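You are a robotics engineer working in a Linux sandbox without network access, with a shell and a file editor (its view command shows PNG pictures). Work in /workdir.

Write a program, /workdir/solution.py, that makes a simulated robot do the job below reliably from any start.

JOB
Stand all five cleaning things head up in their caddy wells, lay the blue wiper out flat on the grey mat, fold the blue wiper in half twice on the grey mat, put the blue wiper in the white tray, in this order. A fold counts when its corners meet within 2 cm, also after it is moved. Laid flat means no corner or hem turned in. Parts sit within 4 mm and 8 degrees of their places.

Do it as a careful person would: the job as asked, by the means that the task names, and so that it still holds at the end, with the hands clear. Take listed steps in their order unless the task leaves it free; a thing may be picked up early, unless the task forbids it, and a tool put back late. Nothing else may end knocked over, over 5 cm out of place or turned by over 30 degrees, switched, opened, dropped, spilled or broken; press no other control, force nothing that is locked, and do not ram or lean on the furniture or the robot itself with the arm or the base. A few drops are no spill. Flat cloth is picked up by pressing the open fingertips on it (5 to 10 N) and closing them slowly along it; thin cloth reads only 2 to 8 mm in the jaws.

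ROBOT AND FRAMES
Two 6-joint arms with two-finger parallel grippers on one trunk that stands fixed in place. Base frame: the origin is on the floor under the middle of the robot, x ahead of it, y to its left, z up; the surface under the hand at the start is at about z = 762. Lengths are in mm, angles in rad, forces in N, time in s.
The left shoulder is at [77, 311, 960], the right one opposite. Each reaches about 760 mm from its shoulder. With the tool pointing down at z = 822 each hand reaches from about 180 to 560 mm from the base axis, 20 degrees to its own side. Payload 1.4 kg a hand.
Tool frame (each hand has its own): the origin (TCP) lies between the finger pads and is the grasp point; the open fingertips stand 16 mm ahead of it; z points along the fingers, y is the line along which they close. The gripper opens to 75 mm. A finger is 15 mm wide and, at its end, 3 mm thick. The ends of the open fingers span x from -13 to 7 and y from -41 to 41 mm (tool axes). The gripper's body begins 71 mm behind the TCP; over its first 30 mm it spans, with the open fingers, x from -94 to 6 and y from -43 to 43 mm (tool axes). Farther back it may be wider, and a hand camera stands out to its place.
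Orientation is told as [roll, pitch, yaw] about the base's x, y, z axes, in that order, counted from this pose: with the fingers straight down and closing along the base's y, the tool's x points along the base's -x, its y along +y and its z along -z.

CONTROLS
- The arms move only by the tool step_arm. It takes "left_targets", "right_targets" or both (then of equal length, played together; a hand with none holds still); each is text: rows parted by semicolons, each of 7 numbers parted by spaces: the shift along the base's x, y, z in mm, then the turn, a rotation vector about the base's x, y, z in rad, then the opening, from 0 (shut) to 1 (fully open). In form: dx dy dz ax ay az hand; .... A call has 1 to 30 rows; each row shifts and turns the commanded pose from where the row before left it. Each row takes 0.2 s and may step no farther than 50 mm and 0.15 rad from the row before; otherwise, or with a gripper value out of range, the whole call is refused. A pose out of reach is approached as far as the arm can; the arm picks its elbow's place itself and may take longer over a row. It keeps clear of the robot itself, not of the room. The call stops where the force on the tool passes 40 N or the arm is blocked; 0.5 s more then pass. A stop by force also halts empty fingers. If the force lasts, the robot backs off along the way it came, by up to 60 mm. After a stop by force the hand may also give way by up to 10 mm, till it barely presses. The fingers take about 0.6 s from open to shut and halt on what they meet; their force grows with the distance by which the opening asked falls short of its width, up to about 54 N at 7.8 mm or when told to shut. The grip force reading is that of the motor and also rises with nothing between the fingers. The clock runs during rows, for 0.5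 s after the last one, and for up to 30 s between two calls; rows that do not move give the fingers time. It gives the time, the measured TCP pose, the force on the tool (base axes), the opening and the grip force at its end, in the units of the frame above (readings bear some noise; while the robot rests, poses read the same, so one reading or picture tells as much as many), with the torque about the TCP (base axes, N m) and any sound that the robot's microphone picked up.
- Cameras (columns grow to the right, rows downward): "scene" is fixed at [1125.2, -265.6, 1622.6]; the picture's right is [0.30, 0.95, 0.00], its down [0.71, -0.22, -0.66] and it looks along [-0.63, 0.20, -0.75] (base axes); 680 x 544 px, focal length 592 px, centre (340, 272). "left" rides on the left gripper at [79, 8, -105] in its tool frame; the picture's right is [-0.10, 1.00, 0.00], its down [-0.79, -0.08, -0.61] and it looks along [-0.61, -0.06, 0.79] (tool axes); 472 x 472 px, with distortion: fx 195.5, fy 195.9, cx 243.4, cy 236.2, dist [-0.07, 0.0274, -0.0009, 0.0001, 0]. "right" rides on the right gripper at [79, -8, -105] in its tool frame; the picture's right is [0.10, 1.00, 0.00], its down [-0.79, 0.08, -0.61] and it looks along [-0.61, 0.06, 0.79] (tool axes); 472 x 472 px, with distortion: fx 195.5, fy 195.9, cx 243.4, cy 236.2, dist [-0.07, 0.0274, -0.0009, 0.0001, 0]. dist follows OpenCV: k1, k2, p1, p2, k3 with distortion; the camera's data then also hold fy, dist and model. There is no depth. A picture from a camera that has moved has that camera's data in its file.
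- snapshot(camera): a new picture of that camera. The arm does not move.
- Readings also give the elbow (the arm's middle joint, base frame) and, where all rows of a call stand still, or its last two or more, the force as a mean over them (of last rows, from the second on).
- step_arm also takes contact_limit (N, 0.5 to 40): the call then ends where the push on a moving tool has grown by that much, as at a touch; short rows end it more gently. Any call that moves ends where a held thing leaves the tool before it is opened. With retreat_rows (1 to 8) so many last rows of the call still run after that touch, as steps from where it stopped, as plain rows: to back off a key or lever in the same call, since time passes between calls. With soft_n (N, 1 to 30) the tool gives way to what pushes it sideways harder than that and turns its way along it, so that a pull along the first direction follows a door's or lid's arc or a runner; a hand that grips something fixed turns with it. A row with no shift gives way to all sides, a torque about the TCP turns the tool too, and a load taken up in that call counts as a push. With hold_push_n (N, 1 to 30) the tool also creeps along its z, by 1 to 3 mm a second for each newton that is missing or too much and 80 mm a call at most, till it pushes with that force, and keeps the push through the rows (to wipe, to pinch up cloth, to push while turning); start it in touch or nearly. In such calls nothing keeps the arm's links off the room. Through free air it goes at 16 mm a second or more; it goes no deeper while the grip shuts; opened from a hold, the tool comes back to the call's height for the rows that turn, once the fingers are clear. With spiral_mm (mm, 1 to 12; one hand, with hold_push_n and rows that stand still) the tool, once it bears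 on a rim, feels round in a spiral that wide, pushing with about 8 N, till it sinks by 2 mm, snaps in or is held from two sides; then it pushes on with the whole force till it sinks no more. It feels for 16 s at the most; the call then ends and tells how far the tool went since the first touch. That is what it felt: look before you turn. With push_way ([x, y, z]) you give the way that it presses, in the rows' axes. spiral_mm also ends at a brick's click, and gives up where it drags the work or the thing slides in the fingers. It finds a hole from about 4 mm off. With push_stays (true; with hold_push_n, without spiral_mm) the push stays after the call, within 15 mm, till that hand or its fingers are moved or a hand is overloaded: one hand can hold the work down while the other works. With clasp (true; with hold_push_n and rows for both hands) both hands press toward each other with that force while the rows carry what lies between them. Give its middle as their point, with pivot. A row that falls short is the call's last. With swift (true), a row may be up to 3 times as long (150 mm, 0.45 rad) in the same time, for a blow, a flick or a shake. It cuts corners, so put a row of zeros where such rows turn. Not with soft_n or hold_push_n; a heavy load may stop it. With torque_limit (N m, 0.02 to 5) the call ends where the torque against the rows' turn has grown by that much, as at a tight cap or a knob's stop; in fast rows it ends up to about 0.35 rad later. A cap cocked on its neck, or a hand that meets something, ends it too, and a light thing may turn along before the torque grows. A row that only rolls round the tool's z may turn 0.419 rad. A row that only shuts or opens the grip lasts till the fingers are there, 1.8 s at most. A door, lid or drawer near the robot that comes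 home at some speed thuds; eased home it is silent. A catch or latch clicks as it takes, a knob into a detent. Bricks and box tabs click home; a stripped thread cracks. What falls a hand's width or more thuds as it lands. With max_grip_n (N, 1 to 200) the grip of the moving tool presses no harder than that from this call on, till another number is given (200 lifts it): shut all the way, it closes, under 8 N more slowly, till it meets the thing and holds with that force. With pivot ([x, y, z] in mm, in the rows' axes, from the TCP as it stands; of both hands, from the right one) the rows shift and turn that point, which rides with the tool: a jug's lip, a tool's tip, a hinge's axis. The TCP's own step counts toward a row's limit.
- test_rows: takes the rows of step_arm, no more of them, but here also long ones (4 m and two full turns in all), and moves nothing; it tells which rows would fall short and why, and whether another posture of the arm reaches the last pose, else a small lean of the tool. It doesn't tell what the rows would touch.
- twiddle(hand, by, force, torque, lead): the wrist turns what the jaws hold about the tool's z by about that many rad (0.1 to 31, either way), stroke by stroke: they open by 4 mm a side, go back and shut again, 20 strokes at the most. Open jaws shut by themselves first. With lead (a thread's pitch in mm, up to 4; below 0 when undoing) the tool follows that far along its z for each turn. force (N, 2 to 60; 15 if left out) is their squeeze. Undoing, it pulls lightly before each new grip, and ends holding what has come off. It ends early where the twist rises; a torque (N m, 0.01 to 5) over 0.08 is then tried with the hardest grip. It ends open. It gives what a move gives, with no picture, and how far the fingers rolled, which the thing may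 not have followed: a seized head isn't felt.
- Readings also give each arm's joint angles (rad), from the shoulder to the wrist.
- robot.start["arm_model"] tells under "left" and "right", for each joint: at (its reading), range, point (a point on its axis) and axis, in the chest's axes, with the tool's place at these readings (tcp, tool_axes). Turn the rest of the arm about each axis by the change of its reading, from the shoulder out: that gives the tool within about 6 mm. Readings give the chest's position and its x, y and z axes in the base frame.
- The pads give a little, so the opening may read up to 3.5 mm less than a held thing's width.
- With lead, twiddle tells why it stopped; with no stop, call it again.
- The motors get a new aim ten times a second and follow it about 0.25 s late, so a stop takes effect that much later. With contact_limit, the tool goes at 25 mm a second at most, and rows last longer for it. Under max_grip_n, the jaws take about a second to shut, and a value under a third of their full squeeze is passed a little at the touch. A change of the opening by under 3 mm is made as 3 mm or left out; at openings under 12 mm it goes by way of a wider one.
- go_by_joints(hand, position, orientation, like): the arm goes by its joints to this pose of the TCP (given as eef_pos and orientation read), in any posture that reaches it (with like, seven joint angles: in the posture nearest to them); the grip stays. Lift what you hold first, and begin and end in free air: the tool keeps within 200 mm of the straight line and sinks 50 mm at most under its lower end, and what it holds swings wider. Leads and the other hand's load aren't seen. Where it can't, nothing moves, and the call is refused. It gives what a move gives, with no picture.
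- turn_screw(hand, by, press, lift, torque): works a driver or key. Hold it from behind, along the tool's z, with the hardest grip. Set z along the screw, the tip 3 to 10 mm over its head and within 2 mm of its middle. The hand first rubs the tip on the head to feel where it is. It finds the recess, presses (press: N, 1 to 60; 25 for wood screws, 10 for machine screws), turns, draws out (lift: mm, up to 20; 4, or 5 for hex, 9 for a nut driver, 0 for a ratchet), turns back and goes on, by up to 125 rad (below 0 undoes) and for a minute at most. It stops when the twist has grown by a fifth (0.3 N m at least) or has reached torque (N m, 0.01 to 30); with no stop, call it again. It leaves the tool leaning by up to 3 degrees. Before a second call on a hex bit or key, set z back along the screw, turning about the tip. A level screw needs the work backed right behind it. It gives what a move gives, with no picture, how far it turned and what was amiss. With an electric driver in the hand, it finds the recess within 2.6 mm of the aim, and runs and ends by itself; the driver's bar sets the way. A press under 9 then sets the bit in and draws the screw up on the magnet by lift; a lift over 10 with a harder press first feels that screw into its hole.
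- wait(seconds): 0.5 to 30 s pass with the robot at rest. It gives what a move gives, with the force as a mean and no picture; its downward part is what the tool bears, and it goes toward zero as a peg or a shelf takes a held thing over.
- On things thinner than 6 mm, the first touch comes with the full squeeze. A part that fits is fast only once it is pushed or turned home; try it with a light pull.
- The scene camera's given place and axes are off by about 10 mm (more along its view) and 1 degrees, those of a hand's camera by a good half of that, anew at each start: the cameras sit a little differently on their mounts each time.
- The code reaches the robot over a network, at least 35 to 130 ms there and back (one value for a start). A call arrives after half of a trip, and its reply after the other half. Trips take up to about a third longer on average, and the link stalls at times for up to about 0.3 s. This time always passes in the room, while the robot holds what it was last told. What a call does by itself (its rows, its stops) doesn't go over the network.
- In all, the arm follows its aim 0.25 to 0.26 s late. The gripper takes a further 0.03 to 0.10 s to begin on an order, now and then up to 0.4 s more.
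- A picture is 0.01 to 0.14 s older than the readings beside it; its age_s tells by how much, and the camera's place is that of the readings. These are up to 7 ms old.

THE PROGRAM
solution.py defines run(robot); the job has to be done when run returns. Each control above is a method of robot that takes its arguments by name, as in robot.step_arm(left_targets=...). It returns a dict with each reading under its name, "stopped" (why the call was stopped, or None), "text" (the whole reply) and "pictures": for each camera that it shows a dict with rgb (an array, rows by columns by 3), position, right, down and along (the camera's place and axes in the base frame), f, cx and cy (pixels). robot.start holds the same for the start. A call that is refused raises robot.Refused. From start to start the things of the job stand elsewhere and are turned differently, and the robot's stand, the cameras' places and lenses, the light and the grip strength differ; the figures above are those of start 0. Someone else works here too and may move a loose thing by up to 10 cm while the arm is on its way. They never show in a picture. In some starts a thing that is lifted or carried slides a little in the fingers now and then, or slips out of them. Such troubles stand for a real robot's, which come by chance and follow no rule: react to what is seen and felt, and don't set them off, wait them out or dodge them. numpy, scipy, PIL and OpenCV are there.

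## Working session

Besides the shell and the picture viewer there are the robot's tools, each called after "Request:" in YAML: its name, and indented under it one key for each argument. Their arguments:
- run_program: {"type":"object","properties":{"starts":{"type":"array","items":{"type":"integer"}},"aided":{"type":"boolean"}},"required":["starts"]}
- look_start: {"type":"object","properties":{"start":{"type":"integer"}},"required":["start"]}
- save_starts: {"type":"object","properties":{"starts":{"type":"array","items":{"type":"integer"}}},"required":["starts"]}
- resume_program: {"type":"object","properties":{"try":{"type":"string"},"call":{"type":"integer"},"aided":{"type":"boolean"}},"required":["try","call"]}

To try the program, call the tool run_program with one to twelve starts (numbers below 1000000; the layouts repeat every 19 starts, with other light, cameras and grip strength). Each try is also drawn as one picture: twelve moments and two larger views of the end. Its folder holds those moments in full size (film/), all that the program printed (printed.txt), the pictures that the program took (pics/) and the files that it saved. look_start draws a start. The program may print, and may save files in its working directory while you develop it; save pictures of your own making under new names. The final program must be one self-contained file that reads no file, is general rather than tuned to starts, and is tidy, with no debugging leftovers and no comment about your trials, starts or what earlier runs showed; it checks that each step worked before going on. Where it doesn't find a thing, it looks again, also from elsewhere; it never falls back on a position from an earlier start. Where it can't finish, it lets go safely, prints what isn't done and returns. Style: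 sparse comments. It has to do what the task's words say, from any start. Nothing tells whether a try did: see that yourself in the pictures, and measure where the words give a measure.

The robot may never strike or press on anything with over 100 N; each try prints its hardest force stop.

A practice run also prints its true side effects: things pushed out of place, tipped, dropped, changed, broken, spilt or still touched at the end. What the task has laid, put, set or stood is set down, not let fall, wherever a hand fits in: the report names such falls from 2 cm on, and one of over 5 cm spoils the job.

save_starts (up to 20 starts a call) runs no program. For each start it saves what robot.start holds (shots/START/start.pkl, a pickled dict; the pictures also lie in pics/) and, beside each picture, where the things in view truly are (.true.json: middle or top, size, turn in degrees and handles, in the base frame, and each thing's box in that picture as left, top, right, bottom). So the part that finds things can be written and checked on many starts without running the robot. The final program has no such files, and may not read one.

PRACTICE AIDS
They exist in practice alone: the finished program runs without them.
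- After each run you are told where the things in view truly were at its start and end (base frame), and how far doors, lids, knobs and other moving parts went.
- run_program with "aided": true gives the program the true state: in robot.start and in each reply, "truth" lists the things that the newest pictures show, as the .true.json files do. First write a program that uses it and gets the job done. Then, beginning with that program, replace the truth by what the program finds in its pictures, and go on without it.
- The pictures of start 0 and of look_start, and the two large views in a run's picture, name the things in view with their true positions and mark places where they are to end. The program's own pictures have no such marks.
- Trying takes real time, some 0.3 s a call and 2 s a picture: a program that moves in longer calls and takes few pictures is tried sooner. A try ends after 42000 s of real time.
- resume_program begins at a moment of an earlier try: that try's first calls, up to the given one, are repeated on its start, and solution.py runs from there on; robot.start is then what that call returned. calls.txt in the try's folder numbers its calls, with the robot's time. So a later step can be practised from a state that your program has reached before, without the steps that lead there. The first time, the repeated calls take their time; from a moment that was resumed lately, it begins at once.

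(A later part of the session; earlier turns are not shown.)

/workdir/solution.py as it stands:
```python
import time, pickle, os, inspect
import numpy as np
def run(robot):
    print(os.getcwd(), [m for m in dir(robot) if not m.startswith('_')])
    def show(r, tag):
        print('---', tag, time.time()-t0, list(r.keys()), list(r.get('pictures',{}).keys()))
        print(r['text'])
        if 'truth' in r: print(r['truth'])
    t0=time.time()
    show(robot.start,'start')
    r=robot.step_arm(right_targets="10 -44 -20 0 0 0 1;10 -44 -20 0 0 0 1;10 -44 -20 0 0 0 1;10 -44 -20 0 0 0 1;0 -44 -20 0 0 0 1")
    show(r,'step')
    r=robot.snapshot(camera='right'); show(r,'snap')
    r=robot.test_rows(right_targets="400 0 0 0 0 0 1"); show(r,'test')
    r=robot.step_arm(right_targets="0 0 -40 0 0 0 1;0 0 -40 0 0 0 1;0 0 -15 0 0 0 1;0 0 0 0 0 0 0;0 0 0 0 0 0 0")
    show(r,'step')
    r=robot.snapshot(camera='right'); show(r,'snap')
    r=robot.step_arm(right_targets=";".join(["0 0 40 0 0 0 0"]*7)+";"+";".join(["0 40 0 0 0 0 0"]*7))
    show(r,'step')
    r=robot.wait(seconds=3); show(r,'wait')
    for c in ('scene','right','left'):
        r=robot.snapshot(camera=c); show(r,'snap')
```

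View /workdir/v/a.png

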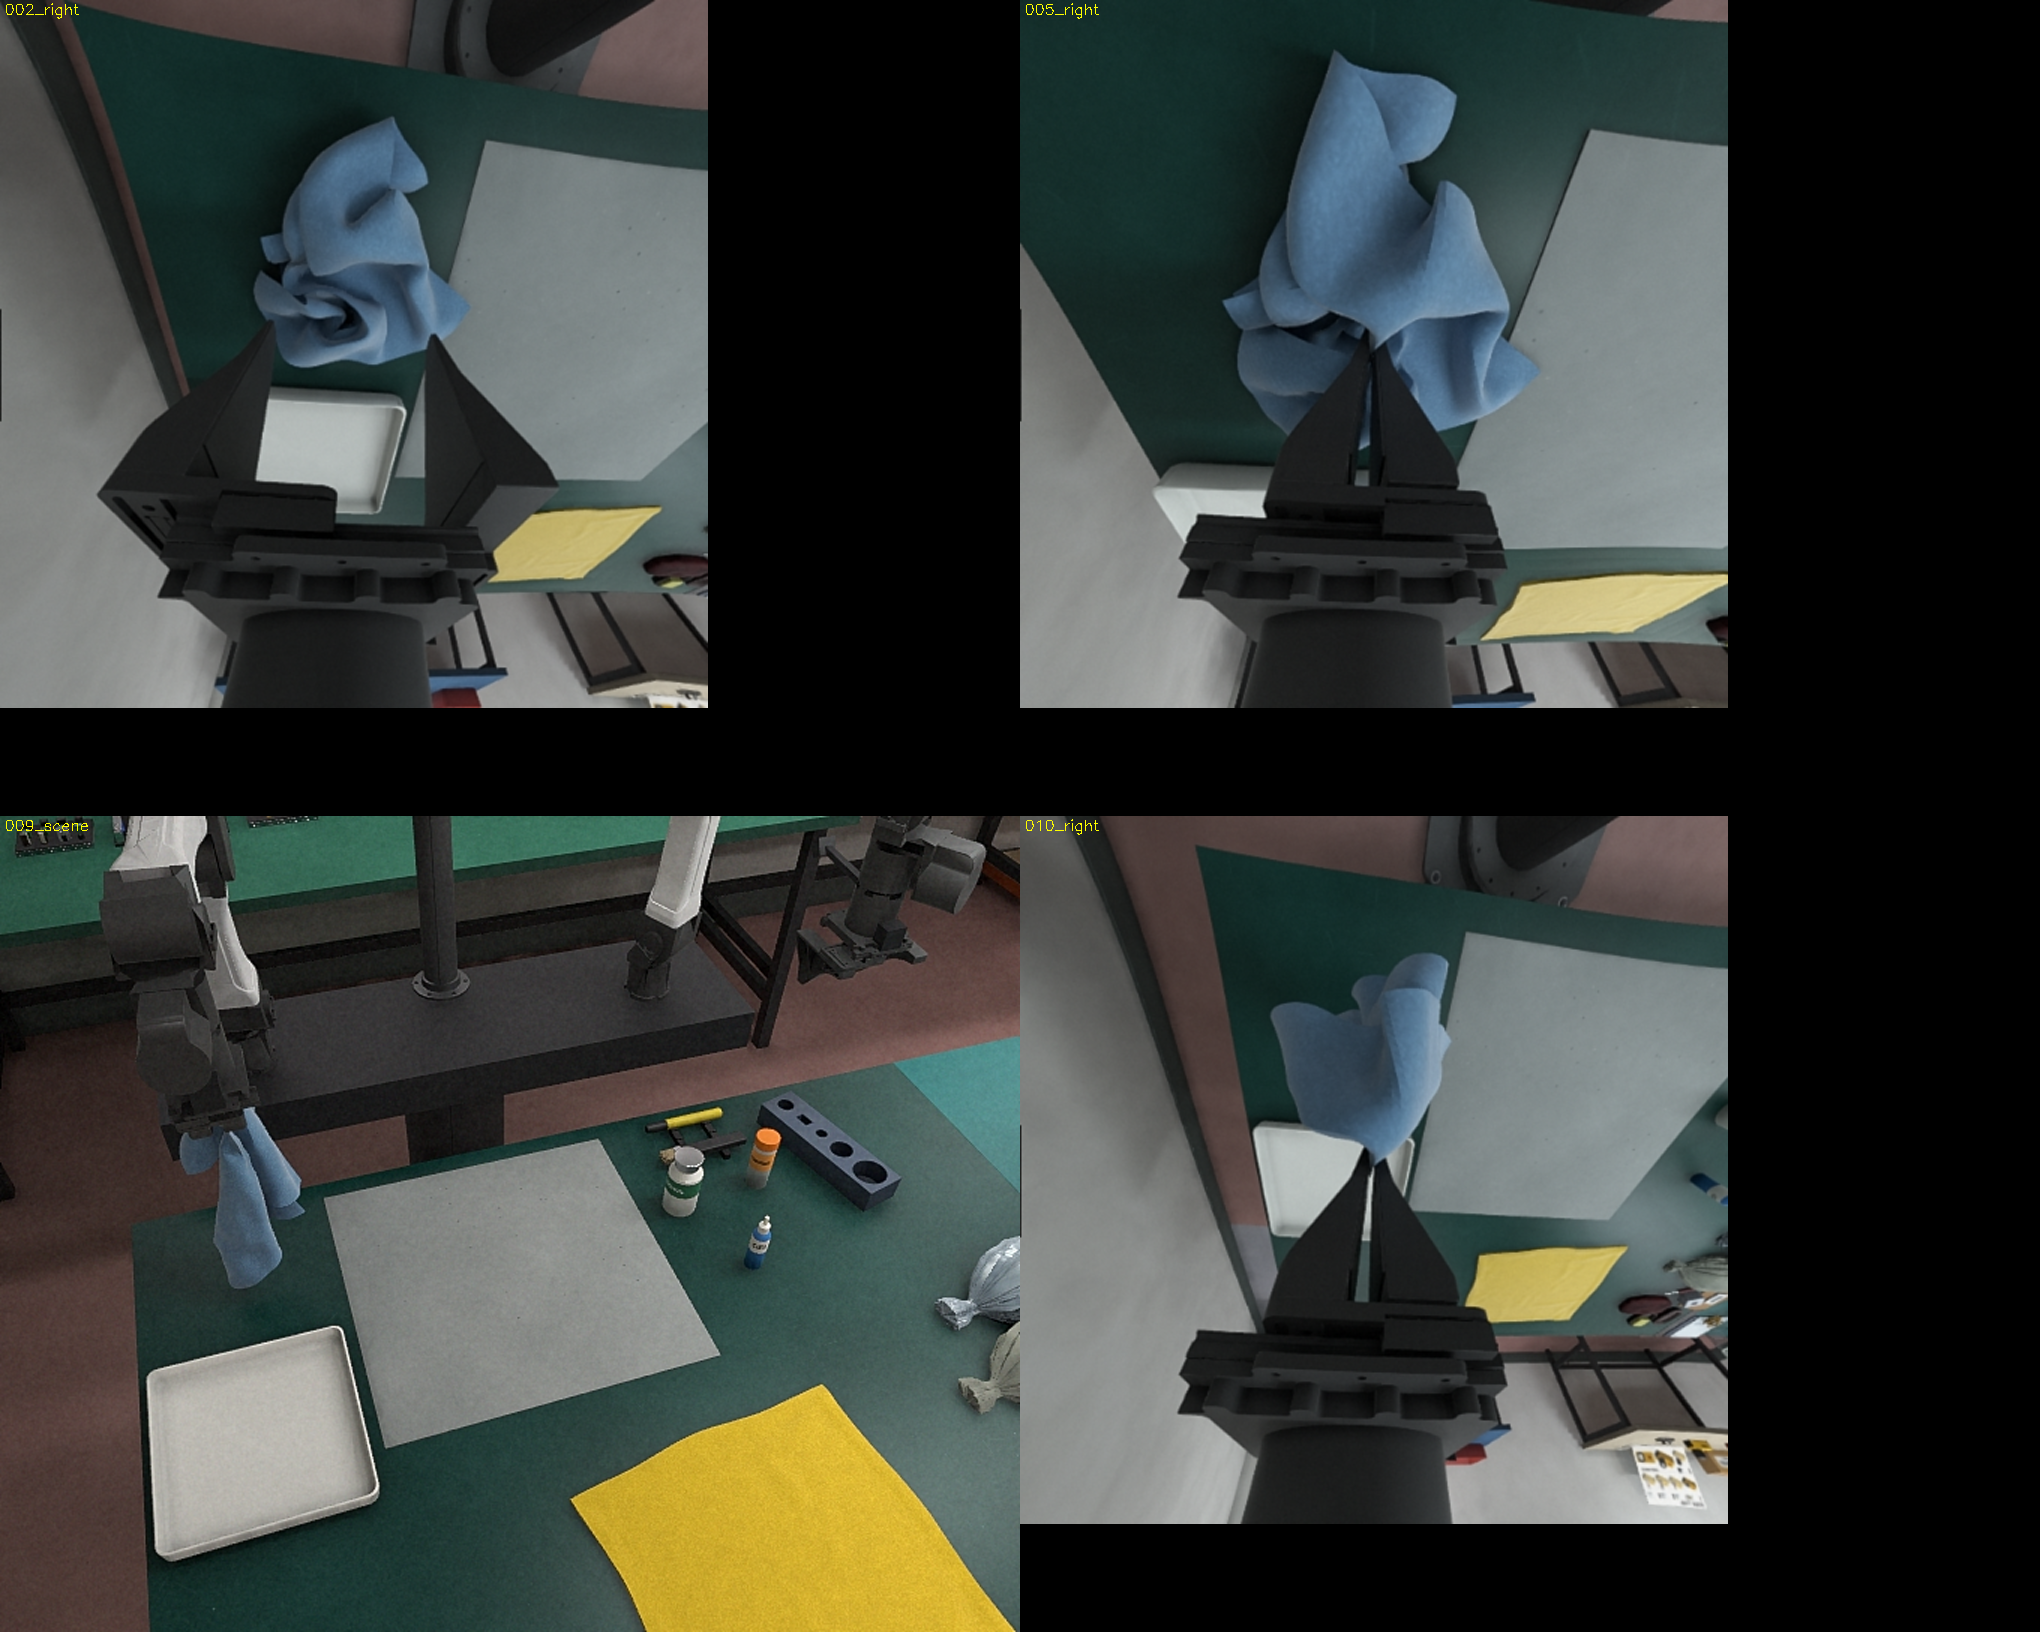

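```bash
cd /workdir; mkdir -p src
cat > src/geom.py <<'E'
import time

import cv2
import numpy as np
from scipy import ndimage, optimize
from scipy.spatial.transform import Rotation

X, Y, Z = np.eye(3)
TOOL_DOWN = np.diag([-1.0, 1.0, -1.0])
SIDES = ("left", "right")


def vec(*values):
    return np.array(values, float)


def norm(v):
    return float(np.linalg.norm(v))


def unit(v):
    v = np.asarray(v, float)
    return v / np.maximum(np.linalg.norm(v, axis=-1, keepdims=True), 1e-9)


def rot(rotvec):
    return cv2.Rodrigues(np.asarray(rotvec, float))[0]


def rotvec(R):
    return Rotation.from_matrix(R[:3, :3]).as_rotvec()


def wrap(angle, period=2 * np.pi):
    return (angle + period / 2) % period - period / 2


def heading(angle):
    return vec(np.cos(angle), np.sin(angle), 0)


def bearing(v):
    return float(np.arctan2(v[1], v[0]))


def pose(p=(0, 0, 0), R=None):
    T = np.eye(4)
    T[:3, 3] = p
    if R is not None:
        T[:3, :3] = R
    return T


def inv(T):
    return pose(-T[:3, :3].T @ T[:3, 3], T[:3, :3].T)


def apply(T, points):
    return np.asarray(points, float) @ T[:3, :3].T + T[:3, 3]


def shifted(T, shift):
    return pose(T[:3, 3] + shift, T[:3, :3])


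def nudged(T, twist):
    """T shifted by twist[:3] and turned about its own origin by twist[3:]."""
    return pose(T[:3, 3] + twist[:3], rot(twist[3:]) @ T[:3, :3])


def twist_between(A, B):
    return np.r_[B[:3, 3] - A[:3, 3], rotvec(B[:3, :3] @ A[:3, :3].T)]


def tool_pose(p, yaw=0.0, lean=0.0, way=0.0):
    """Fingers down, turned by yaw, then leaned so that they point toward the heading `way`."""
    return pose(p, rot(lean * np.cross(heading(way), Z)) @ rot(yaw * Z) @ TOOL_DOWN)
E
cat > src/kin.py <<'E'
class Chain:
    """Kinematics of one arm, in the base frame."""

    JOINTS = [0, 1, 3, 4, 5, 6]

    def __init__(self, start, side):
        model = start["arm_model"][side]
        chest = pose(start["chest position"], np.array(start["chest axes"], float).T)
        pick = lambda key: np.array(model[key], float)[self.JOINTS]
        self.at, self.range = pick("at"), pick("range")
        self.point = apply(chest, pick("point"))
        self.axis = unit(pick("axis") @ chest[:3, :3].T)
        R = Rotation.from_matrix(np.array(model["tool_axes"], float).T).as_matrix()
        self.tool = chest @ pose(model["tcp"], R)
        self.base = self.point[0]

    def frames(self, q):
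        R, t = np.eye(3), np.zeros(3)
        points, axes = np.empty((6, 3)), np.empty((6, 3))
        for j in range(6):
            points[j], axes[j] = R @ self.point[j] + t, R @ self.axis[j]
            R = R @ rot(self.axis[j] * (q[j] - self.at[j]))
            t = points[j] - R @ self.point[j]
        return pose(t, R) @ self.tool, points, axes

    def forward(self, q):
        return self.frames(q)[0]

    def jacobian(self, q):
        T, points, axes = self.frames(q)
        return T, np.vstack([np.cross(axes, T[:3, 3] - points).T, axes.T])

    def inverse(self, T, q):
        """Joint angles for the tool pose T, found from q; None where there are none."""
        q = np.array(q, float)
        scale = vec(1, 1, 1, 200, 200, 200)
        for _ in range(40):
            now, J = self.jacobian(q)
            miss = twist_between(now, T) * scale
            if norm(miss) < 0.3:
                return q
            J = J * scale[:, None]
            step = np.linalg.solve(J.T @ J + 25 * np.eye(6), J.T @ miss)
            step *= min(1.0, 0.5 / max(np.abs(step).max(), 1e-9))
            moved = np.clip(q + step, *self.range.T)
            if np.abs(moved - q).max() < 1e-4:
                break
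            q = moved
        return None

    def margin(self, q):
        return float(min((q - self.range[:, 0]).min(), (self.range[:, 1] - q).min()))
E
cat > src/lab.py <<'E'
import pickle
class Lab:
    def __init__(s, robot):
        s.r=robot; s.last=robot.start; s.log=[]
        s.ch={h:Chain(robot.start,h) for h in SIDES}
        s.cmd={h:s.read(h) for h in SIDES}; s.open={h:1.0 for h in SIDES}
        s.truth=robot.start.get('truth')
    def read(s,h):
        return pose(s.last[h+'_eef_pos'],Rotation.from_euler('xyz',s.last[h+'_orientation']).as_matrix()@TOOL_DOWN)
    def q(s,h): return np.array(s.last[h+'_joint angles'])[Chain.JOINTS]
    def move(s,speed=45,**kw):
        tg={h:kw.pop(h) for h in SIDES if h in kw}
        op=kw.pop('opening',None); hold=kw.pop('hold',0)
        tw={h:twist_between(s.cmd[h],tg[h]) for h in tg}
        n=max(1,int(np.ceil(max(max(norm(t[:3])/speed,norm(t[3:])/0.14) for t in tw.values()))))
        rows={}
        for h in tg:
            if op is not None: s.open[h]=op
            rows[h+'_targets']=';'.join([' '.join('%.5f'%v for v in (*(tw[h]/n),s.open[h]))]*n+['0 0 0 0 0 0 %.4f'%s.open[h]]*hold)
        s.last=s.r.step_arm(**rows,**kw)
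        for h in tg:
            s.cmd[h]=tg[h]
            bad=[k for k in s.last if 'reach' in k]
            if s.last['stopped'] or bad:
                print('STOP',s.last['stopped'],[s.last[k] for k in bad]); s.cmd[h]=s.read(h)
        return s.last
    def snap(s,c,tag=''):
        r=s.r.snapshot(camera=c); s.truth=r.get('truth')
        s.log.append(dict(cam=c,tag=tag,pic=r['pictures'][c],truth=s.truth,read={k:v for k,v in s.last.items() if k not in('pictures','truth','text')},cmd=dict(s.cmd)))
        return r['pictures'][c]
    def save(s):
        pickle.dump(dict(start=s.r.start,log=s.log),open('log.pkl','wb'))
E
cat > exp_cal.py <<'E'
def run(robot):
    L=Lab(robot)
    T={t['name']:t for t in robot.start['truth']}
    mat=np.array(T['grey mat']['top'])
    rng=np.random.default_rng(1)
    L.snap('scene')
    for h,sg in (('right',-1),('left',1)):
        o='left' if h=='right' else 'right'
        L.move(**{o:tool_pose((230,-sg*420,1000))})
        k=0
        while k<22:
            p=vec(rng.uniform(300,640),sg*rng.uniform(-20,330) ,rng.uniform(915,1010))
            way=bearing(p-L.ch[h].base)+rng.uniform(-1.3,1.3)
            lean=rng.uniform(0,0.8); yaw=rng.uniform(-1.5,1.5)
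            G=tool_pose(p,yaw,lean,way)
            q=L.q(h); ok=True
            for f in np.linspace(0,1,6)[1:]:
                q=L.ch[h].inverse(nudged(L.cmd[h],f*twist_between(L.cmd[h],G)),q)
                if q is None or L.ch[h].margin(q)<0.06: ok=False;break
            if not ok: continue
            cam=apply(G,(79,8*sg,-105)); al=G[:3,:3]@vec(-.61,-.06*sg,.79); dn=G[:3,:3]@vec(-.79,0,-.61)
            d=unit(mat-cam)
            if d@al<0.85 or d@dn>0.0 or cam[2]<930: continue
            L.move(**{h:G},opening=0 if k%4 else 1,hold=2)
            L.snap(h); k+=1
    L.snap('scene')
    L.save()
E
cat src/geom.py src/kin.py src/lab.py exp_cal.py > solution.py
```

```text
(no output)
```

Request:
run_program:
  starts: [0,3,7]
  aided: true

```text
start 0: the program ran to its end; ended at 132 s after 92 calls; force stops 0; side effects: none; picture: runs/004_start0/film.png
truly, at the start (base frame, mm): cleaning caddy middle [390.0, 441.0, 778.0], turned -166.0 degrees; alcohol dispenser middle [415.0, 206.0, 806.0], turned 11.0 degrees; swab tube middle [405.0, 326.0, 803.0], turned 45.0 degrees; flux pen middle [266.0, 281.0, 767.0], turned 1.0 degrees; board brush middle [335.0, 279.0, 776.0], turned 3.0 degrees; cleaning gel bottle middle [536.0, 252.0, 804.0], turned 68.0 degrees; blue wiper middle [356.0, -339.0, 783.0], its own corners [[290.0, -286.0, 769.0], [348.0, -405.0, 761.0], [368.0, -409.0, 761.0], [383.0, -223.0, 763.0]], 27% lying open; grey mat top [455.0, -50.0, 762.0], turned -90.0 degrees; wiper tray top [600.0, -375.0, 764.0], turned -90.0 degrees; white tray middle [600.0, -375.0, 772.0], turned -90.0 degrees
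truly, at the end (base frame, mm): cleaning caddy middle [390.0, 441.0, 778.0], turned -166.0 degrees; alcohol dispenser middle [415.0, 206.0, 806.0], turned 11.0 degrees; swab tube middle [405.0, 326.0, 803.0], turned 45.0 degrees; flux pen middle [266.0, 281.0, 767.0], turned 1.0 degrees; board brush middle [335.0, 279.0, 776.0], turned 3.0 degrees; cleaning gel bottle middle [536.0, 252.0, 804.0], turned 68.0 degrees; blue wiper middle [356.0, -339.0, 783.0], its own corners [[290.0, -286.0, 769.0], [348.0, -405.0, 761.0], [368.0, -409.0, 761.0], [383.0, -223.0, 763.0]], 27% lying open; grey mat top [455.0, -50.0, 762.0], turned -90.0 degrees; wiper tray top [600.0, -375.0, 764.0], turned -90.0 degrees; white tray middle [600.0, -375.0, 772.0], turned -90.0 degrees

start 3: the program ran to its end; ended at 132 s after 92 calls; force stops 0; side effects: none; picture: runs/004_start3/film.png
truly, at the start (base frame, mm): cleaning caddy middle [514.0, 508.0, 778.0], turned 103.0 degrees; alcohol dispenser middle [524.0, 282.0, 806.0], turned -141.0 degrees; swab tube middle [414.0, 513.0, 803.0], turned -1.0 degrees; flux pen middle [347.0, 408.0, 767.0], turned 15.0 degrees; board brush middle [293.0, 379.0, 776.0], turned 3.0 degrees; cleaning gel bottle middle [409.0, 344.0, 804.0], turned 85.0 degrees; blue wiper middle [289.0, -260.0, 779.0], its own corners [[230.0, -208.0, 761.0], [260.0, -343.0, 761.0], [331.0, -325.0, 774.0], [337.0, -153.0, 761.0]], 27% lying open; grey mat top [405.0, 50.0, 762.0], turned -90.0 degrees; wiper tray top [628.0, -277.0, 764.0], turned -88.0 degrees
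truly, at the end (base frame, mm): cleaning caddy middle [514.0, 508.0, 778.0], turned 103.0 degrees; alcohol dispenser middle [524.0, 282.0, 806.0], turned -141.0 degrees; swab tube middle [414.0, 513.0, 803.0], turned -1.0 degrees; flux pen middle [347.0, 408.0, 767.0], turned 15.0 degrees; board brush middle [293.0, 379.0, 776.0], turned 3.0 degrees; cleaning gel bottle middle [409.0, 344.0, 804.0], turned 85.0 degrees; blue wiper middle [289.0, -260.0, 779.0], its own corners [[230.0, -208.0, 761.0], [260.0, -343.0, 761.0], [331.0, -325.0, 774.0], [337.0, -153.0, 761.0]], 27% lying open; grey mat top [405.0, 50.0, 762.0], turned -90.0 degrees; wiper tray top [628.0, -277.0, 764.0], turned -88.0 degrees

start 7: the program ran to its end; ended at 129 s after 92 calls; force stops 0; side effects: none; picture: runs/004_start7/film.png
truly, at the start (base frame, mm): cleaning caddy middle [527.0, 471.0, 778.0], turned -147.0 degrees; alcohol dispenser middle [405.0, 338.0, 806.0], turned -57.0 degrees; swab tube middle [371.0, 465.0, 803.0], turned -90.0 degrees; flux pen middle [244.0, 432.0, 777.0], turned 0.0 degrees; board brush middle [288.0, 425.0, 776.0], turned -3.0 degrees; cleaning gel bottle middle [229.0, 342.0, 804.0], turned -93.0 degrees; blue wiper middle [313.0, -239.0, 779.0], its own corners [[264.0, -199.0, 761.0], [279.0, -318.0, 770.0], [318.0, -296.0, 789.0], [380.0, -165.0, 761.0]], 27% lying open; grey mat top [405.0, 100.0, 762.0], turned -90.0 degrees; wiper tray top [618.0, -209.0, 764.0], turned -77.0 degrees; white tray middle [618.0, -209.0, 772.0], turned -77.0 degrees
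truly, at the end (base frame, mm): cleaning caddy middle [527.0, 471.0, 778.0], turned -147.0 degrees; alcohol dispenser middle [405.0, 338.0, 806.0], turned -57.0 degrees; swab tube middle [371.0, 465.0, 803.0], turned -90.0 degrees; flux pen middle [244.0, 432.0, 777.0], turned 0.0 degrees; board brush middle [288.0, 425.0, 776.0], turned -3.0 degrees; cleaning gel bottle middle [229.0, 342.0, 804.0], turned -93.0 degrees; blue wiper middle [313.0, -239.0, 779.0], its own corners [[264.0, -199.0, 761.0], [279.0, -318.0, 770.0], [318.0, -296.0, 789.0], [380.0, -165.0, 761.0]], 27% lying open; grey mat top [405.0, 100.0, 762.0], turned -90.0 degrees; wiper tray top [618.0, -209.0, 764.0], turned -77.0 degrees; white tray middle [618.0, -209.0, 772.0], turned -77.0 degrees
```

```bash
cd /workdir; ls runs; ls -la --time-style=full-iso runs/*/log.pkl runs/*/solution.py
```

```text
002_start0
003_start0
004_start0
004_start3
004_start7
-rw-r--r-- 1 agent agent     1089 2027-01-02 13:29:15.633783987 +0000 runs/002_start0/solution.py
-rw-r--r-- 1 agent agent     1089 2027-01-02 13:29:46.536069450 +0000 runs/003_start0/solution.py
-rw-r--r-- 1 agent agent 34236338 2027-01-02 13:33:49.577490529 +0000 runs/004_start0/log.pkl
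-rw-r--r-- 1 agent agent     6535 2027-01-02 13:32:00.382855075 +0000 runs/004_start0/solution.py
-rw-r--r-- 1 agent agent 34234428 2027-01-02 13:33:48.381490479 +0000 runs/004_start3/log.pkl
-rw-r--r-- 1 agent agent     6535 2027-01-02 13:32:00.486952299 +0000 runs/004_start3/solution.py
-rw-r--r-- 1 agent agent 34235332 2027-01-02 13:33:45.753490368 +0000 runs/004_start7/log.pkl
-rw-r--r-- 1 agent agent     6535 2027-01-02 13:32:00.661259694 +0000 runs/004_start7/solution.py
```

```bash
cd /workdir; df -h . | tail -1; cat > src/cam.py <<'E'
class View:
    """A picture with its lens and the camera's pose."""

    def __init__(self, picture):
        self.rgb = np.ascontiguousarray(picture["rgb"])
        self.height, self.width = self.rgb.shape[:2]
        axes = np.array([picture[k] for k in ("right", "down", "along")], float).T
        self.told = pose(picture["position"], Rotation.from_matrix(axes).as_matrix())
        self.pose = self.told
        self.focal = vec(picture["f"], picture.get("fy", picture["f"]))
        self.centre = vec(picture["cx"], picture["cy"]) - 0.5
        self.dist = np.array(picture.get("dist", [0] * 5), float)
        self.smooth = cv2.GaussianBlur(self.rgb.astype(np.float32), (0, 0), 0.6)

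    def distort(self, x, y):
        k1, k2, p1, p2, k3 = self.dist
        r2 = np.minimum(x * x + y * y, 5.0)
        gain = 1 + r2 * (k1 + r2 * (k2 + r2 * k3))
        return (x * gain + 2 * p1 * x * y + p2 * (r2 + 2 * x * x),
                y * gain + p1 * (r2 + 2 * y * y) + 2 * p2 * x * y)

    def pixels(self, local):
        """Pixels of points given in the camera's frame."""
        depth = np.maximum(local[..., 2], 1.0)
        bent = self.distort(local[..., 0] / depth, local[..., 1] / depth)
        return np.stack(bent, -1) * self.focal + self.centre

    def project(self, points, camera=None):
        return self.pixels(apply(inv(self.pose if camera is None else camera), points))

    def local_rays(self, pixels):
        seen = (np.asarray(pixels, float) - self.centre) / self.focal
        flat = seen.copy()
        for _ in range(12):
            flat += 0.8 * (seen - np.stack(self.distort(flat[..., 0], flat[..., 1]), -1))
        return unit(np.concatenate([flat, np.ones_like(flat[..., :1])], -1))

    def rays(self, pixels):
        return self.local_rays(pixels) @ self.pose[:3, :3].T

    def on_level(self, pixels, z):
        rays = self.rays(pixels)
        run = (z - self.pose[2, 3]) / np.minimum(rays[..., 2:], -1e-3)
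        return self.pose[:3, 3] + rays * run

    def inside(self, pixels, border=2):
        return ((pixels[..., 0] > border) & (pixels[..., 0] < self.width - 1 - border)
                & (pixels[..., 1] > border) & (pixels[..., 1] < self.height - 1 - border))

    def sample(self, pixels, image=None):
        image = self.smooth if image is None else image
        grid = np.asarray(pixels, np.float32)
        flat = grid.reshape(-1, 2)
        rows = -(-len(flat) // 1024)
        padded = np.zeros((max(rows, 1) * 1024, 2), np.float32)
        padded[:len(flat)] = np.clip(flat, -10, 2000)
        got = cv2.remap(image, padded.reshape(-1, 1024, 2), None, cv2.INTER_LINEAR, borderMode=cv2.BORDER_REPLICATE)
        return got.reshape(len(padded), -1)[:len(flat)].reshape(grid.shape[:-1] + image.shape[2:])
E
cat > dev.py <<'E'
import pickle,sys,glob,os,json
for f in os.environ.get('PARTS','geom kin cam').split(): exec(open(f'/workdir/src/{f}.py').read())
np.set_printoptions(precision=2,suppress=True,linewidth=170)
def save(name,im): cv2.imwrite('/workdir/v/'+name+'.png',np.ascontiguousarray(im[...,::-1]) if im.ndim==3 else im)
def grid(ims,nc):
    H=max(i.shape[0] for i in ims);W=max(i.shape[1] for i in ims); nr=(len(ims)+nc-1)//nc
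    M=np.zeros((nr*H,nc*W,3),np.uint8)
    for k,im in enumerate(ims):
        if im.ndim==2: im=np.dstack([im]*3)
        M[k//nc*H:k//nc*H+im.shape[0],k%nc*W:k%nc*W+im.shape[1]]=im
    return M
def dots(im,px,col,s=1,r=1):
    for p in np.asarray(px).reshape(-1,2):
        if np.abs(p).max()<5000: cv2.circle(im,(int(round((p[0]+.5)*s-.5)),int(round((p[1]+.5)*s-.5))),r,col,-1)
def up(im,s): return cv2.resize(im,None,fx=s,fy=s,interpolation=cv2.INTER_CUBIC)
E
cat > an1.py <<'E'
exec(open('dev.py').read())
D=pickle.load(open('runs/004_start0/log.pkl','rb'))
T={t['name']:t for t in D['start']['truth']}
c=np.array(T['grey mat']['top']); 
cs=c+np.array([[-193,-198,0],[193,-198,0],[193,198,0],[-193,198,0]])
P=np.concatenate([np.linspace(cs[i],cs[(i+1)%4],20) for i in range(4)])
ims=[]
for e in D['log'][1:45:4]+D['log'][:1]:
    v=View(e['pic']); im=v.rgb.copy(); dots(im,v.project(P),(255,0,0)); ims.append(im[:472,:472] if e['cam']!='scene' else im[72:,100:572])
save('a',grid(ims,4))
E
python3 an1.py
```

```text
/dev/vda        252G  1.6G   80G   2% /
```

View /workdir/v/a.png

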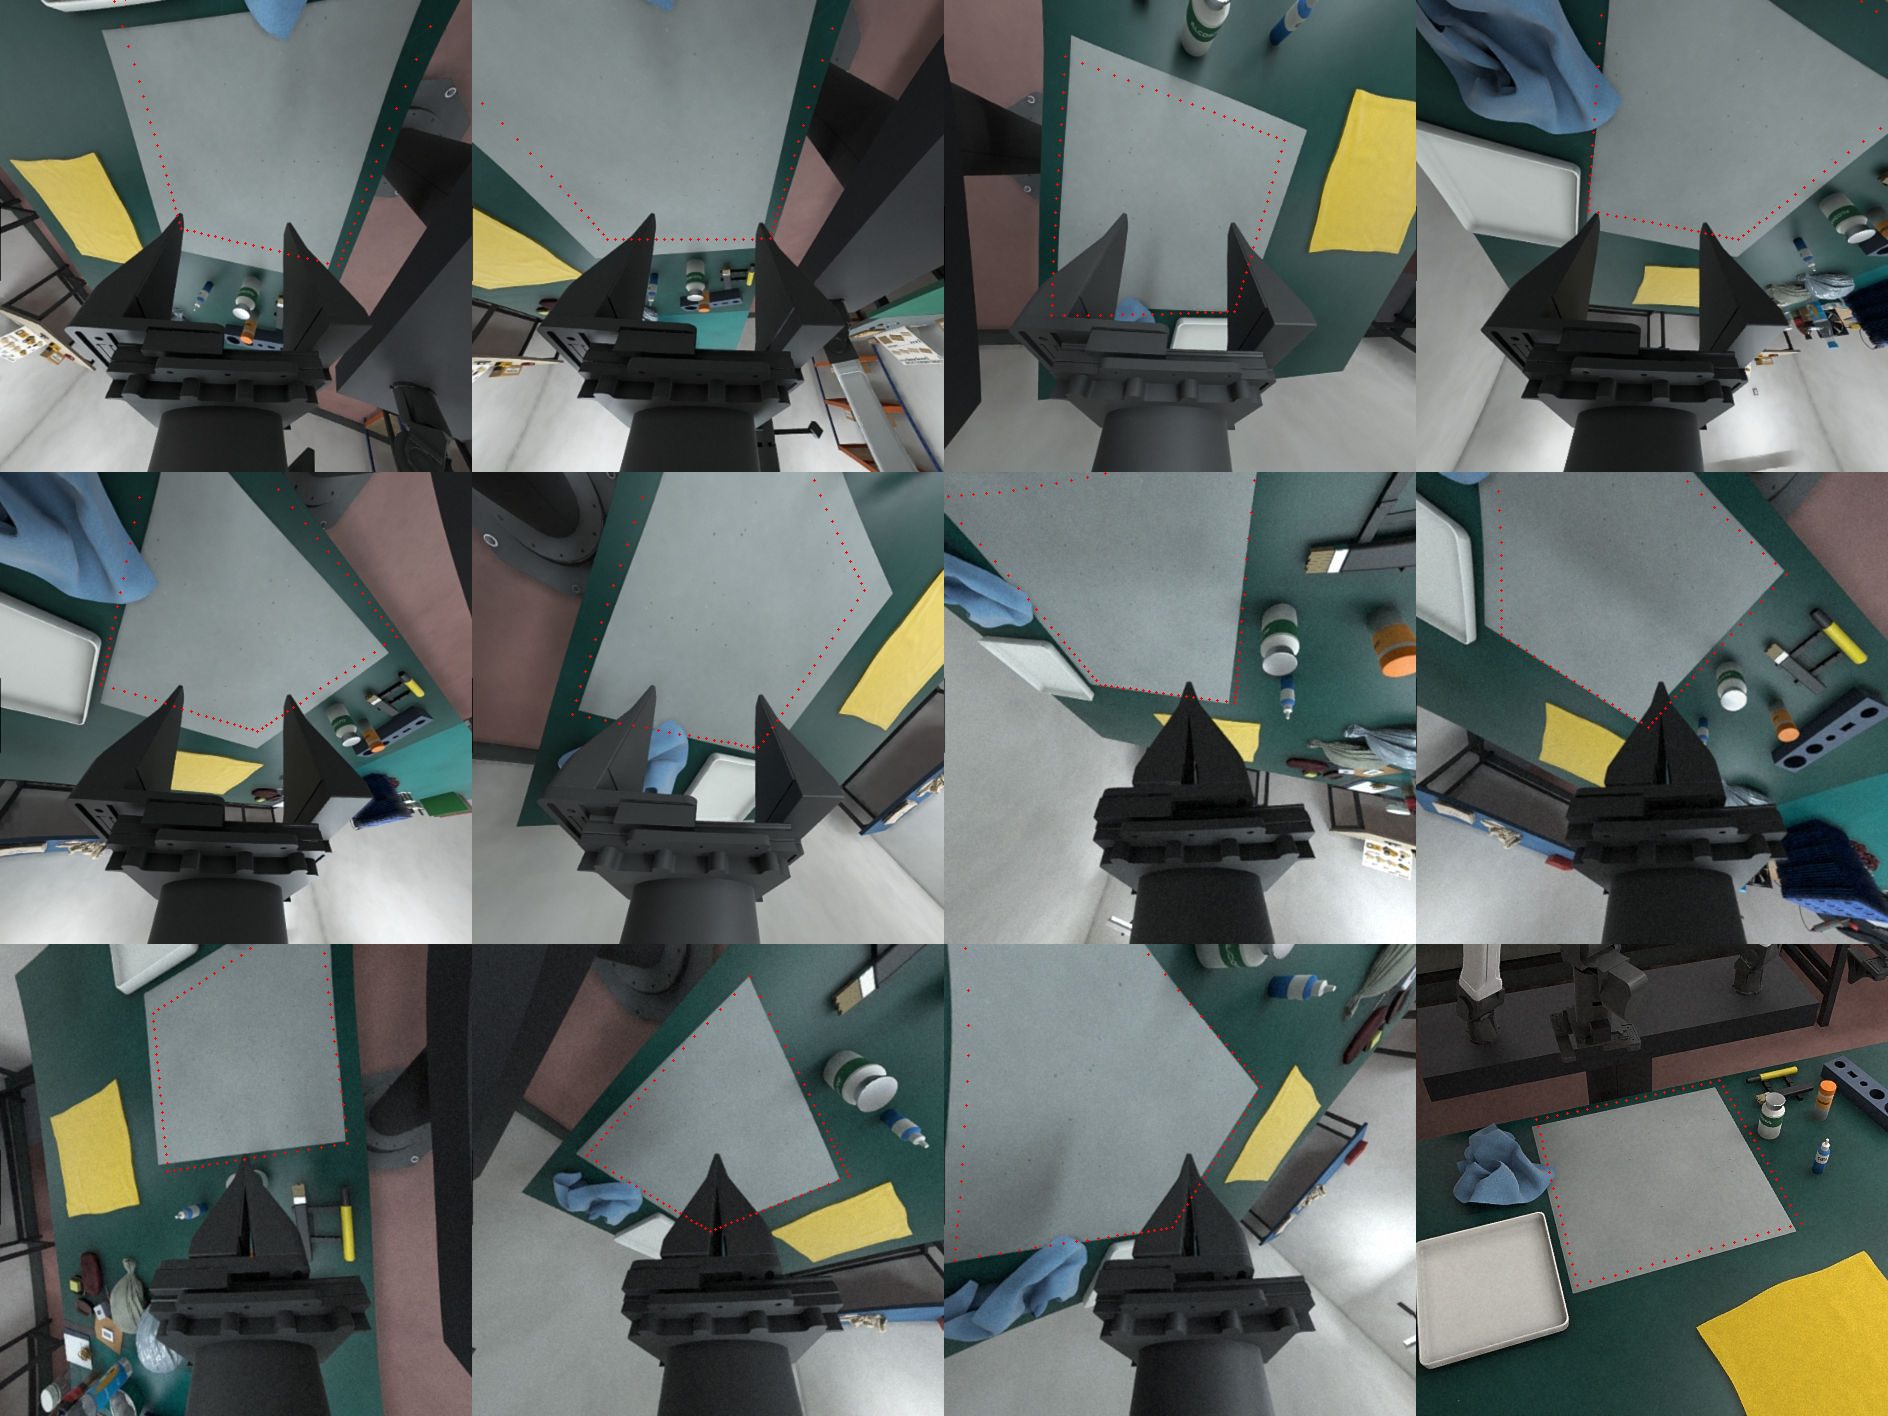

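```bash
cd /workdir; cat > an2.py <<'E'
exec(open('dev.py').read())
def matfit(v,c,size=(193,198)):
    cs=c+np.array([[-1,-1,0],[1,-1,0],[1,1,0],[-1,1,0]])*vec(*size,0)
    P=np.concatenate([np.linspace(cs[i],cs[(i+1)%4],42)[1:-1] for i in range(4)])
    N=np.repeat([[0,-1,0],[1,0,0],[0,1,0],[-1,0,0]],40,0); Tn=np.cross(N,Z)
    x=np.zeros(6)
    for R in (35,25,15,8,4,3,3):
        C=nudged(v.told,x); px=v.project(P,C); t=unit(v.project(P+Tn,C)-px); n=np.c_[t[:,1],-t[:,0]]
        n*=np.sign(((v.project(P+N,C)-px)*n).sum(1))[:,None]
        s=np.arange(-R-3,R+3.01,0.5)
        pr=v.sample(px[:,None]+n[:,None]*s[:,None])+4
        a,b=pr[:,:-12],pr[:,12:]
        ga=np.log(a[...,1]/a[...,0]); gb=np.log(b[...,1]/b[...,0])
        ok=(np.abs(ga)<0.16)&(gb>ga+0.1)&(a[...,0]>b[...,0]*1.15)&(np.abs(np.log(a[...,2]/a[...,1]))<0.12)&(a[...,0]>50)&(b[...,2]<b[...,1]*1.08)
        g=(pr[:,5:-7,0]-pr[:,7:-5,0]); sc=g*ok
        k=sc.argmax(1); i=np.arange(len(P)); k=np.clip(k,1,sc.shape[1]-2)
        g0,g1,g2=g[i,k-1],g[i,k],g[i,k+1]
        d=s[6:-6][k]+0.5*np.clip(0.5*(g0-g2)/np.minimum(g0-2*g1+g2,-1e-3),-1,1)
        good=(sc[i,k]>4)&v.inside(px+n*d[:,None],4)&(apply(inv(C),P)[:,2]>20)
        tg=(px+n*d[:,None])[good]; ng=n[good]; Pg=P[good]
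        f=lambda x: np.r_[((v.project(Pg,nudged(v.told,x))-tg)*ng).sum(1), x/vec(100,100,100,.5,.5,.5)]
        r=optimize.least_squares(f,x,loss='cauchy',f_scale=max(R/6,0.5),x_scale=[1,1,1,.003,.003,.003]); x=r.x
    res=r.fun[:-6]; inl=np.abs(res)<1
    J=r.jac; cov=np.linalg.inv(J.T@J)*0.3**2
    return nudged(v.told,x),inl.sum(),np.sqrt(np.mean(res[inl]**2)),np.sqrt(np.diag(cov)),(Pg[inl],tg[inl],ng[inl])
if __name__=='__main__':
  out={}
  for s in (0,3,7):
    D=pickle.load(open(f'runs/004_start{s}/log.pkl','rb'))
    T={t['name']:t for t in D['start']['truth']}; c=np.array(T['grey mat']['top'])
    out[s]=dict(start={k:v for k,v in D['start'].items() if k!='pictures'},rows=[])
    for e in D['log']:
        v=View(e['pic']); C,n,rms,sd,obs=matfit(v,c); tw=twist_between(v.told,C)
        if s==0: print(e['cam'],n,'%.2f'%rms,tw[:3],np.degrees(tw[3:]),'sd',sd[:3].max().round(1))
        out[s]['rows'].append(dict(cam=e['cam'],C=C,told=v.told,n=n,rms=rms,sd=sd,obs=obs,read=e['read'],cmd=e['cmd'],lens={**{k:x for k,x in e['pic'].items() if k!='rgb'},'rgb':np.zeros((2,2,3),np.uint8)}))
  pickle.dump(out,open('cal.pkl','wb'))
E
python3 an2.py
```

```text
scene 153 0.14 [-6.05  1.03  3.55] [ 0.46  0.22 -0.33] sd 1.3
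right 118 0.15 [  8.57 -11.27  -5.77] [-3.9   4.55  0.76] sd 0.7
right 123 0.16 [7.21 2.46 2.94] [-0.06  4.84  0.71] sd 0.9
right 125 0.14 [6.33 4.33 2.08] [0.21 4.85 0.85] sd 0.8
right 128 0.15 [ 7.07 -6.78 -0.76] [-3.3   4.41  0.8 ] sd 0.7
right 83 0.14 [ 1.99 -9.1  -4.25] [-2.17  4.89  0.82] sd 1.1
right 111 0.11 [ 5.45 -8.75 -7.  ] [-3.78  4.22  1.01] sd 0.6
right 114 0.15 [ 1.69  8.43 -3.12] [1.88 4.55 0.86] sd 1.0
right 108 0.09 [12.3  -1.6  -1.71] [-1.85  4.73  0.56] sd 0.6
right 119 0.16 [ 19.6   -3.6  -12.36] [-2.67  4.6   0.58] sd 0.8
right 94 0.14 [15.96 -0.33 -7.33] [-1.    4.7   0.65] sd 1.0
right 114 0.12 [17.43 -0.8  -5.09] [-1.04  4.67  0.36] sd 0.5
right 96 0.07 [-3.08 -1.36 -9.9 ] [-0.21  5.17  0.93] sd 0.7
right 95 0.17 [ 3.37 -1.81 -1.07] [-1.17  5.14  0.79] sd 0.6
right 122 0.11 [ 4.27 -5.41 -2.08] [-1.62  5.25  0.58] sd 0.9
right 117 0.12 [ 5.6  -5.38 -1.8 ] [-2.7   4.57  0.72] sd 0.6
right 98 0.15 [15.48  0.74 -7.25] [-0.94  4.88  0.82] sd 0.9
right 123 0.12 [ 3.64 -4.18  0.77] [-1.81  4.93  0.63] sd 0.5
right 127 0.13 [  6.16 -10.35  -2.3 ] [-2.66  4.79  0.45] sd 0.6
right 108 0.14 [ -3.21   2.21 -12.25] [1.17 5.09 0.73] sd 0.7
right 97 0.12 [ 8.08 -2.02 -0.4 ] [-2.09  5.03  0.64] sd 0.9
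right 105 0.13 [14.09 -0.71 -6.6 ] [-1.78  4.79  0.95] sd 0.6
right 94 0.14 [  0.46   7.73 -12.21] [1.43 4.91 1.08] sd 0.8
left 102 0.11 [11.13  0.96 -6.4 ] [1.89 0.38 2.48] sd 0.6
left 127 0.13 [-1.38 -4.85 -2.14] [ 0.67 -0.1   2.21] sd 0.7
left 102 0.15 [ 5.1  -7.29 -1.16] [0.92 0.83 2.38] sd 1.2
left 80 0.11 [11.26  0.78 -6.94] [ 2.44 -0.05  2.22] sd 0.7
left 80 0.10 [-2.97 -7.5  -2.11] [0.71 0.6  2.09] sd 1.0
left 109 0.13 [10.5   0.36 -7.59] [1.97 1.29 2.64] sd 0.7
left 106 0.13 [ 8.52 -4.45 -4.96] [1.9  0.62 2.32] sd 0.6
left 109 0.14 [ 2.09 -8.05  0.39] [0.9  1.51 2.4 ] sd 0.6
left 117 0.10 [10.8  -5.97 -5.92] [2.35 2.31 1.67] sd 0.6
left 110 0.12 [10.78  0.56 -6.4 ] [ 1.97 -0.12  2.29] sd 0.7
left 131 0.15 [11.58 -3.37 -6.74] [1.25 2.73 2.03] sd 0.8
left 116 0.12 [10.68 -2.16 -6.41] [2.31 0.25 2.46] sd 0.7
left 123 0.11 [  1.05 -10.86  -1.36] [0.95 0.34 2.08] sd 0.9
left 117 0.29 [ -7.23 -11.3   -5.14] [-0.62  2.07  2.07] sd 0.8
left 122 0.13 [ 2.7  -6.52 -1.03] [ 1.42 -0.05  2.38] sd 0.9
left 120 0.27 [ -7.93 -10.34  -1.15] [0.47 1.28 2.43] sd 1.1
left 101 0.15 [ 8.49 -2.99 -3.21] [ 0.74 -0.57  2.12] sd 0.9
left 110 0.11 [ 9.63 -7.87 -3.27] [2.41 1.64 1.52] sd 1.1
left 85 0.20 [ 1.88 -4.74 -3.99] [ 0.14 -0.92  1.59] sd 0.6
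left 108 0.13 [  5.31 -10.01  -0.75] [1.5  0.42 2.2 ] sd 1.0
left 121 0.23 [-6.8  -8.52  2.16] [0.92 2.34 1.72] sd 0.9
left 118 0.11 [11.23 -1.73 -6.75] [2.17 0.88 2.66] sd 0.9
scene 153 0.15 [-6.14  1.09  3.78] [ 0.46  0.21 -0.32] sd 1.3
```

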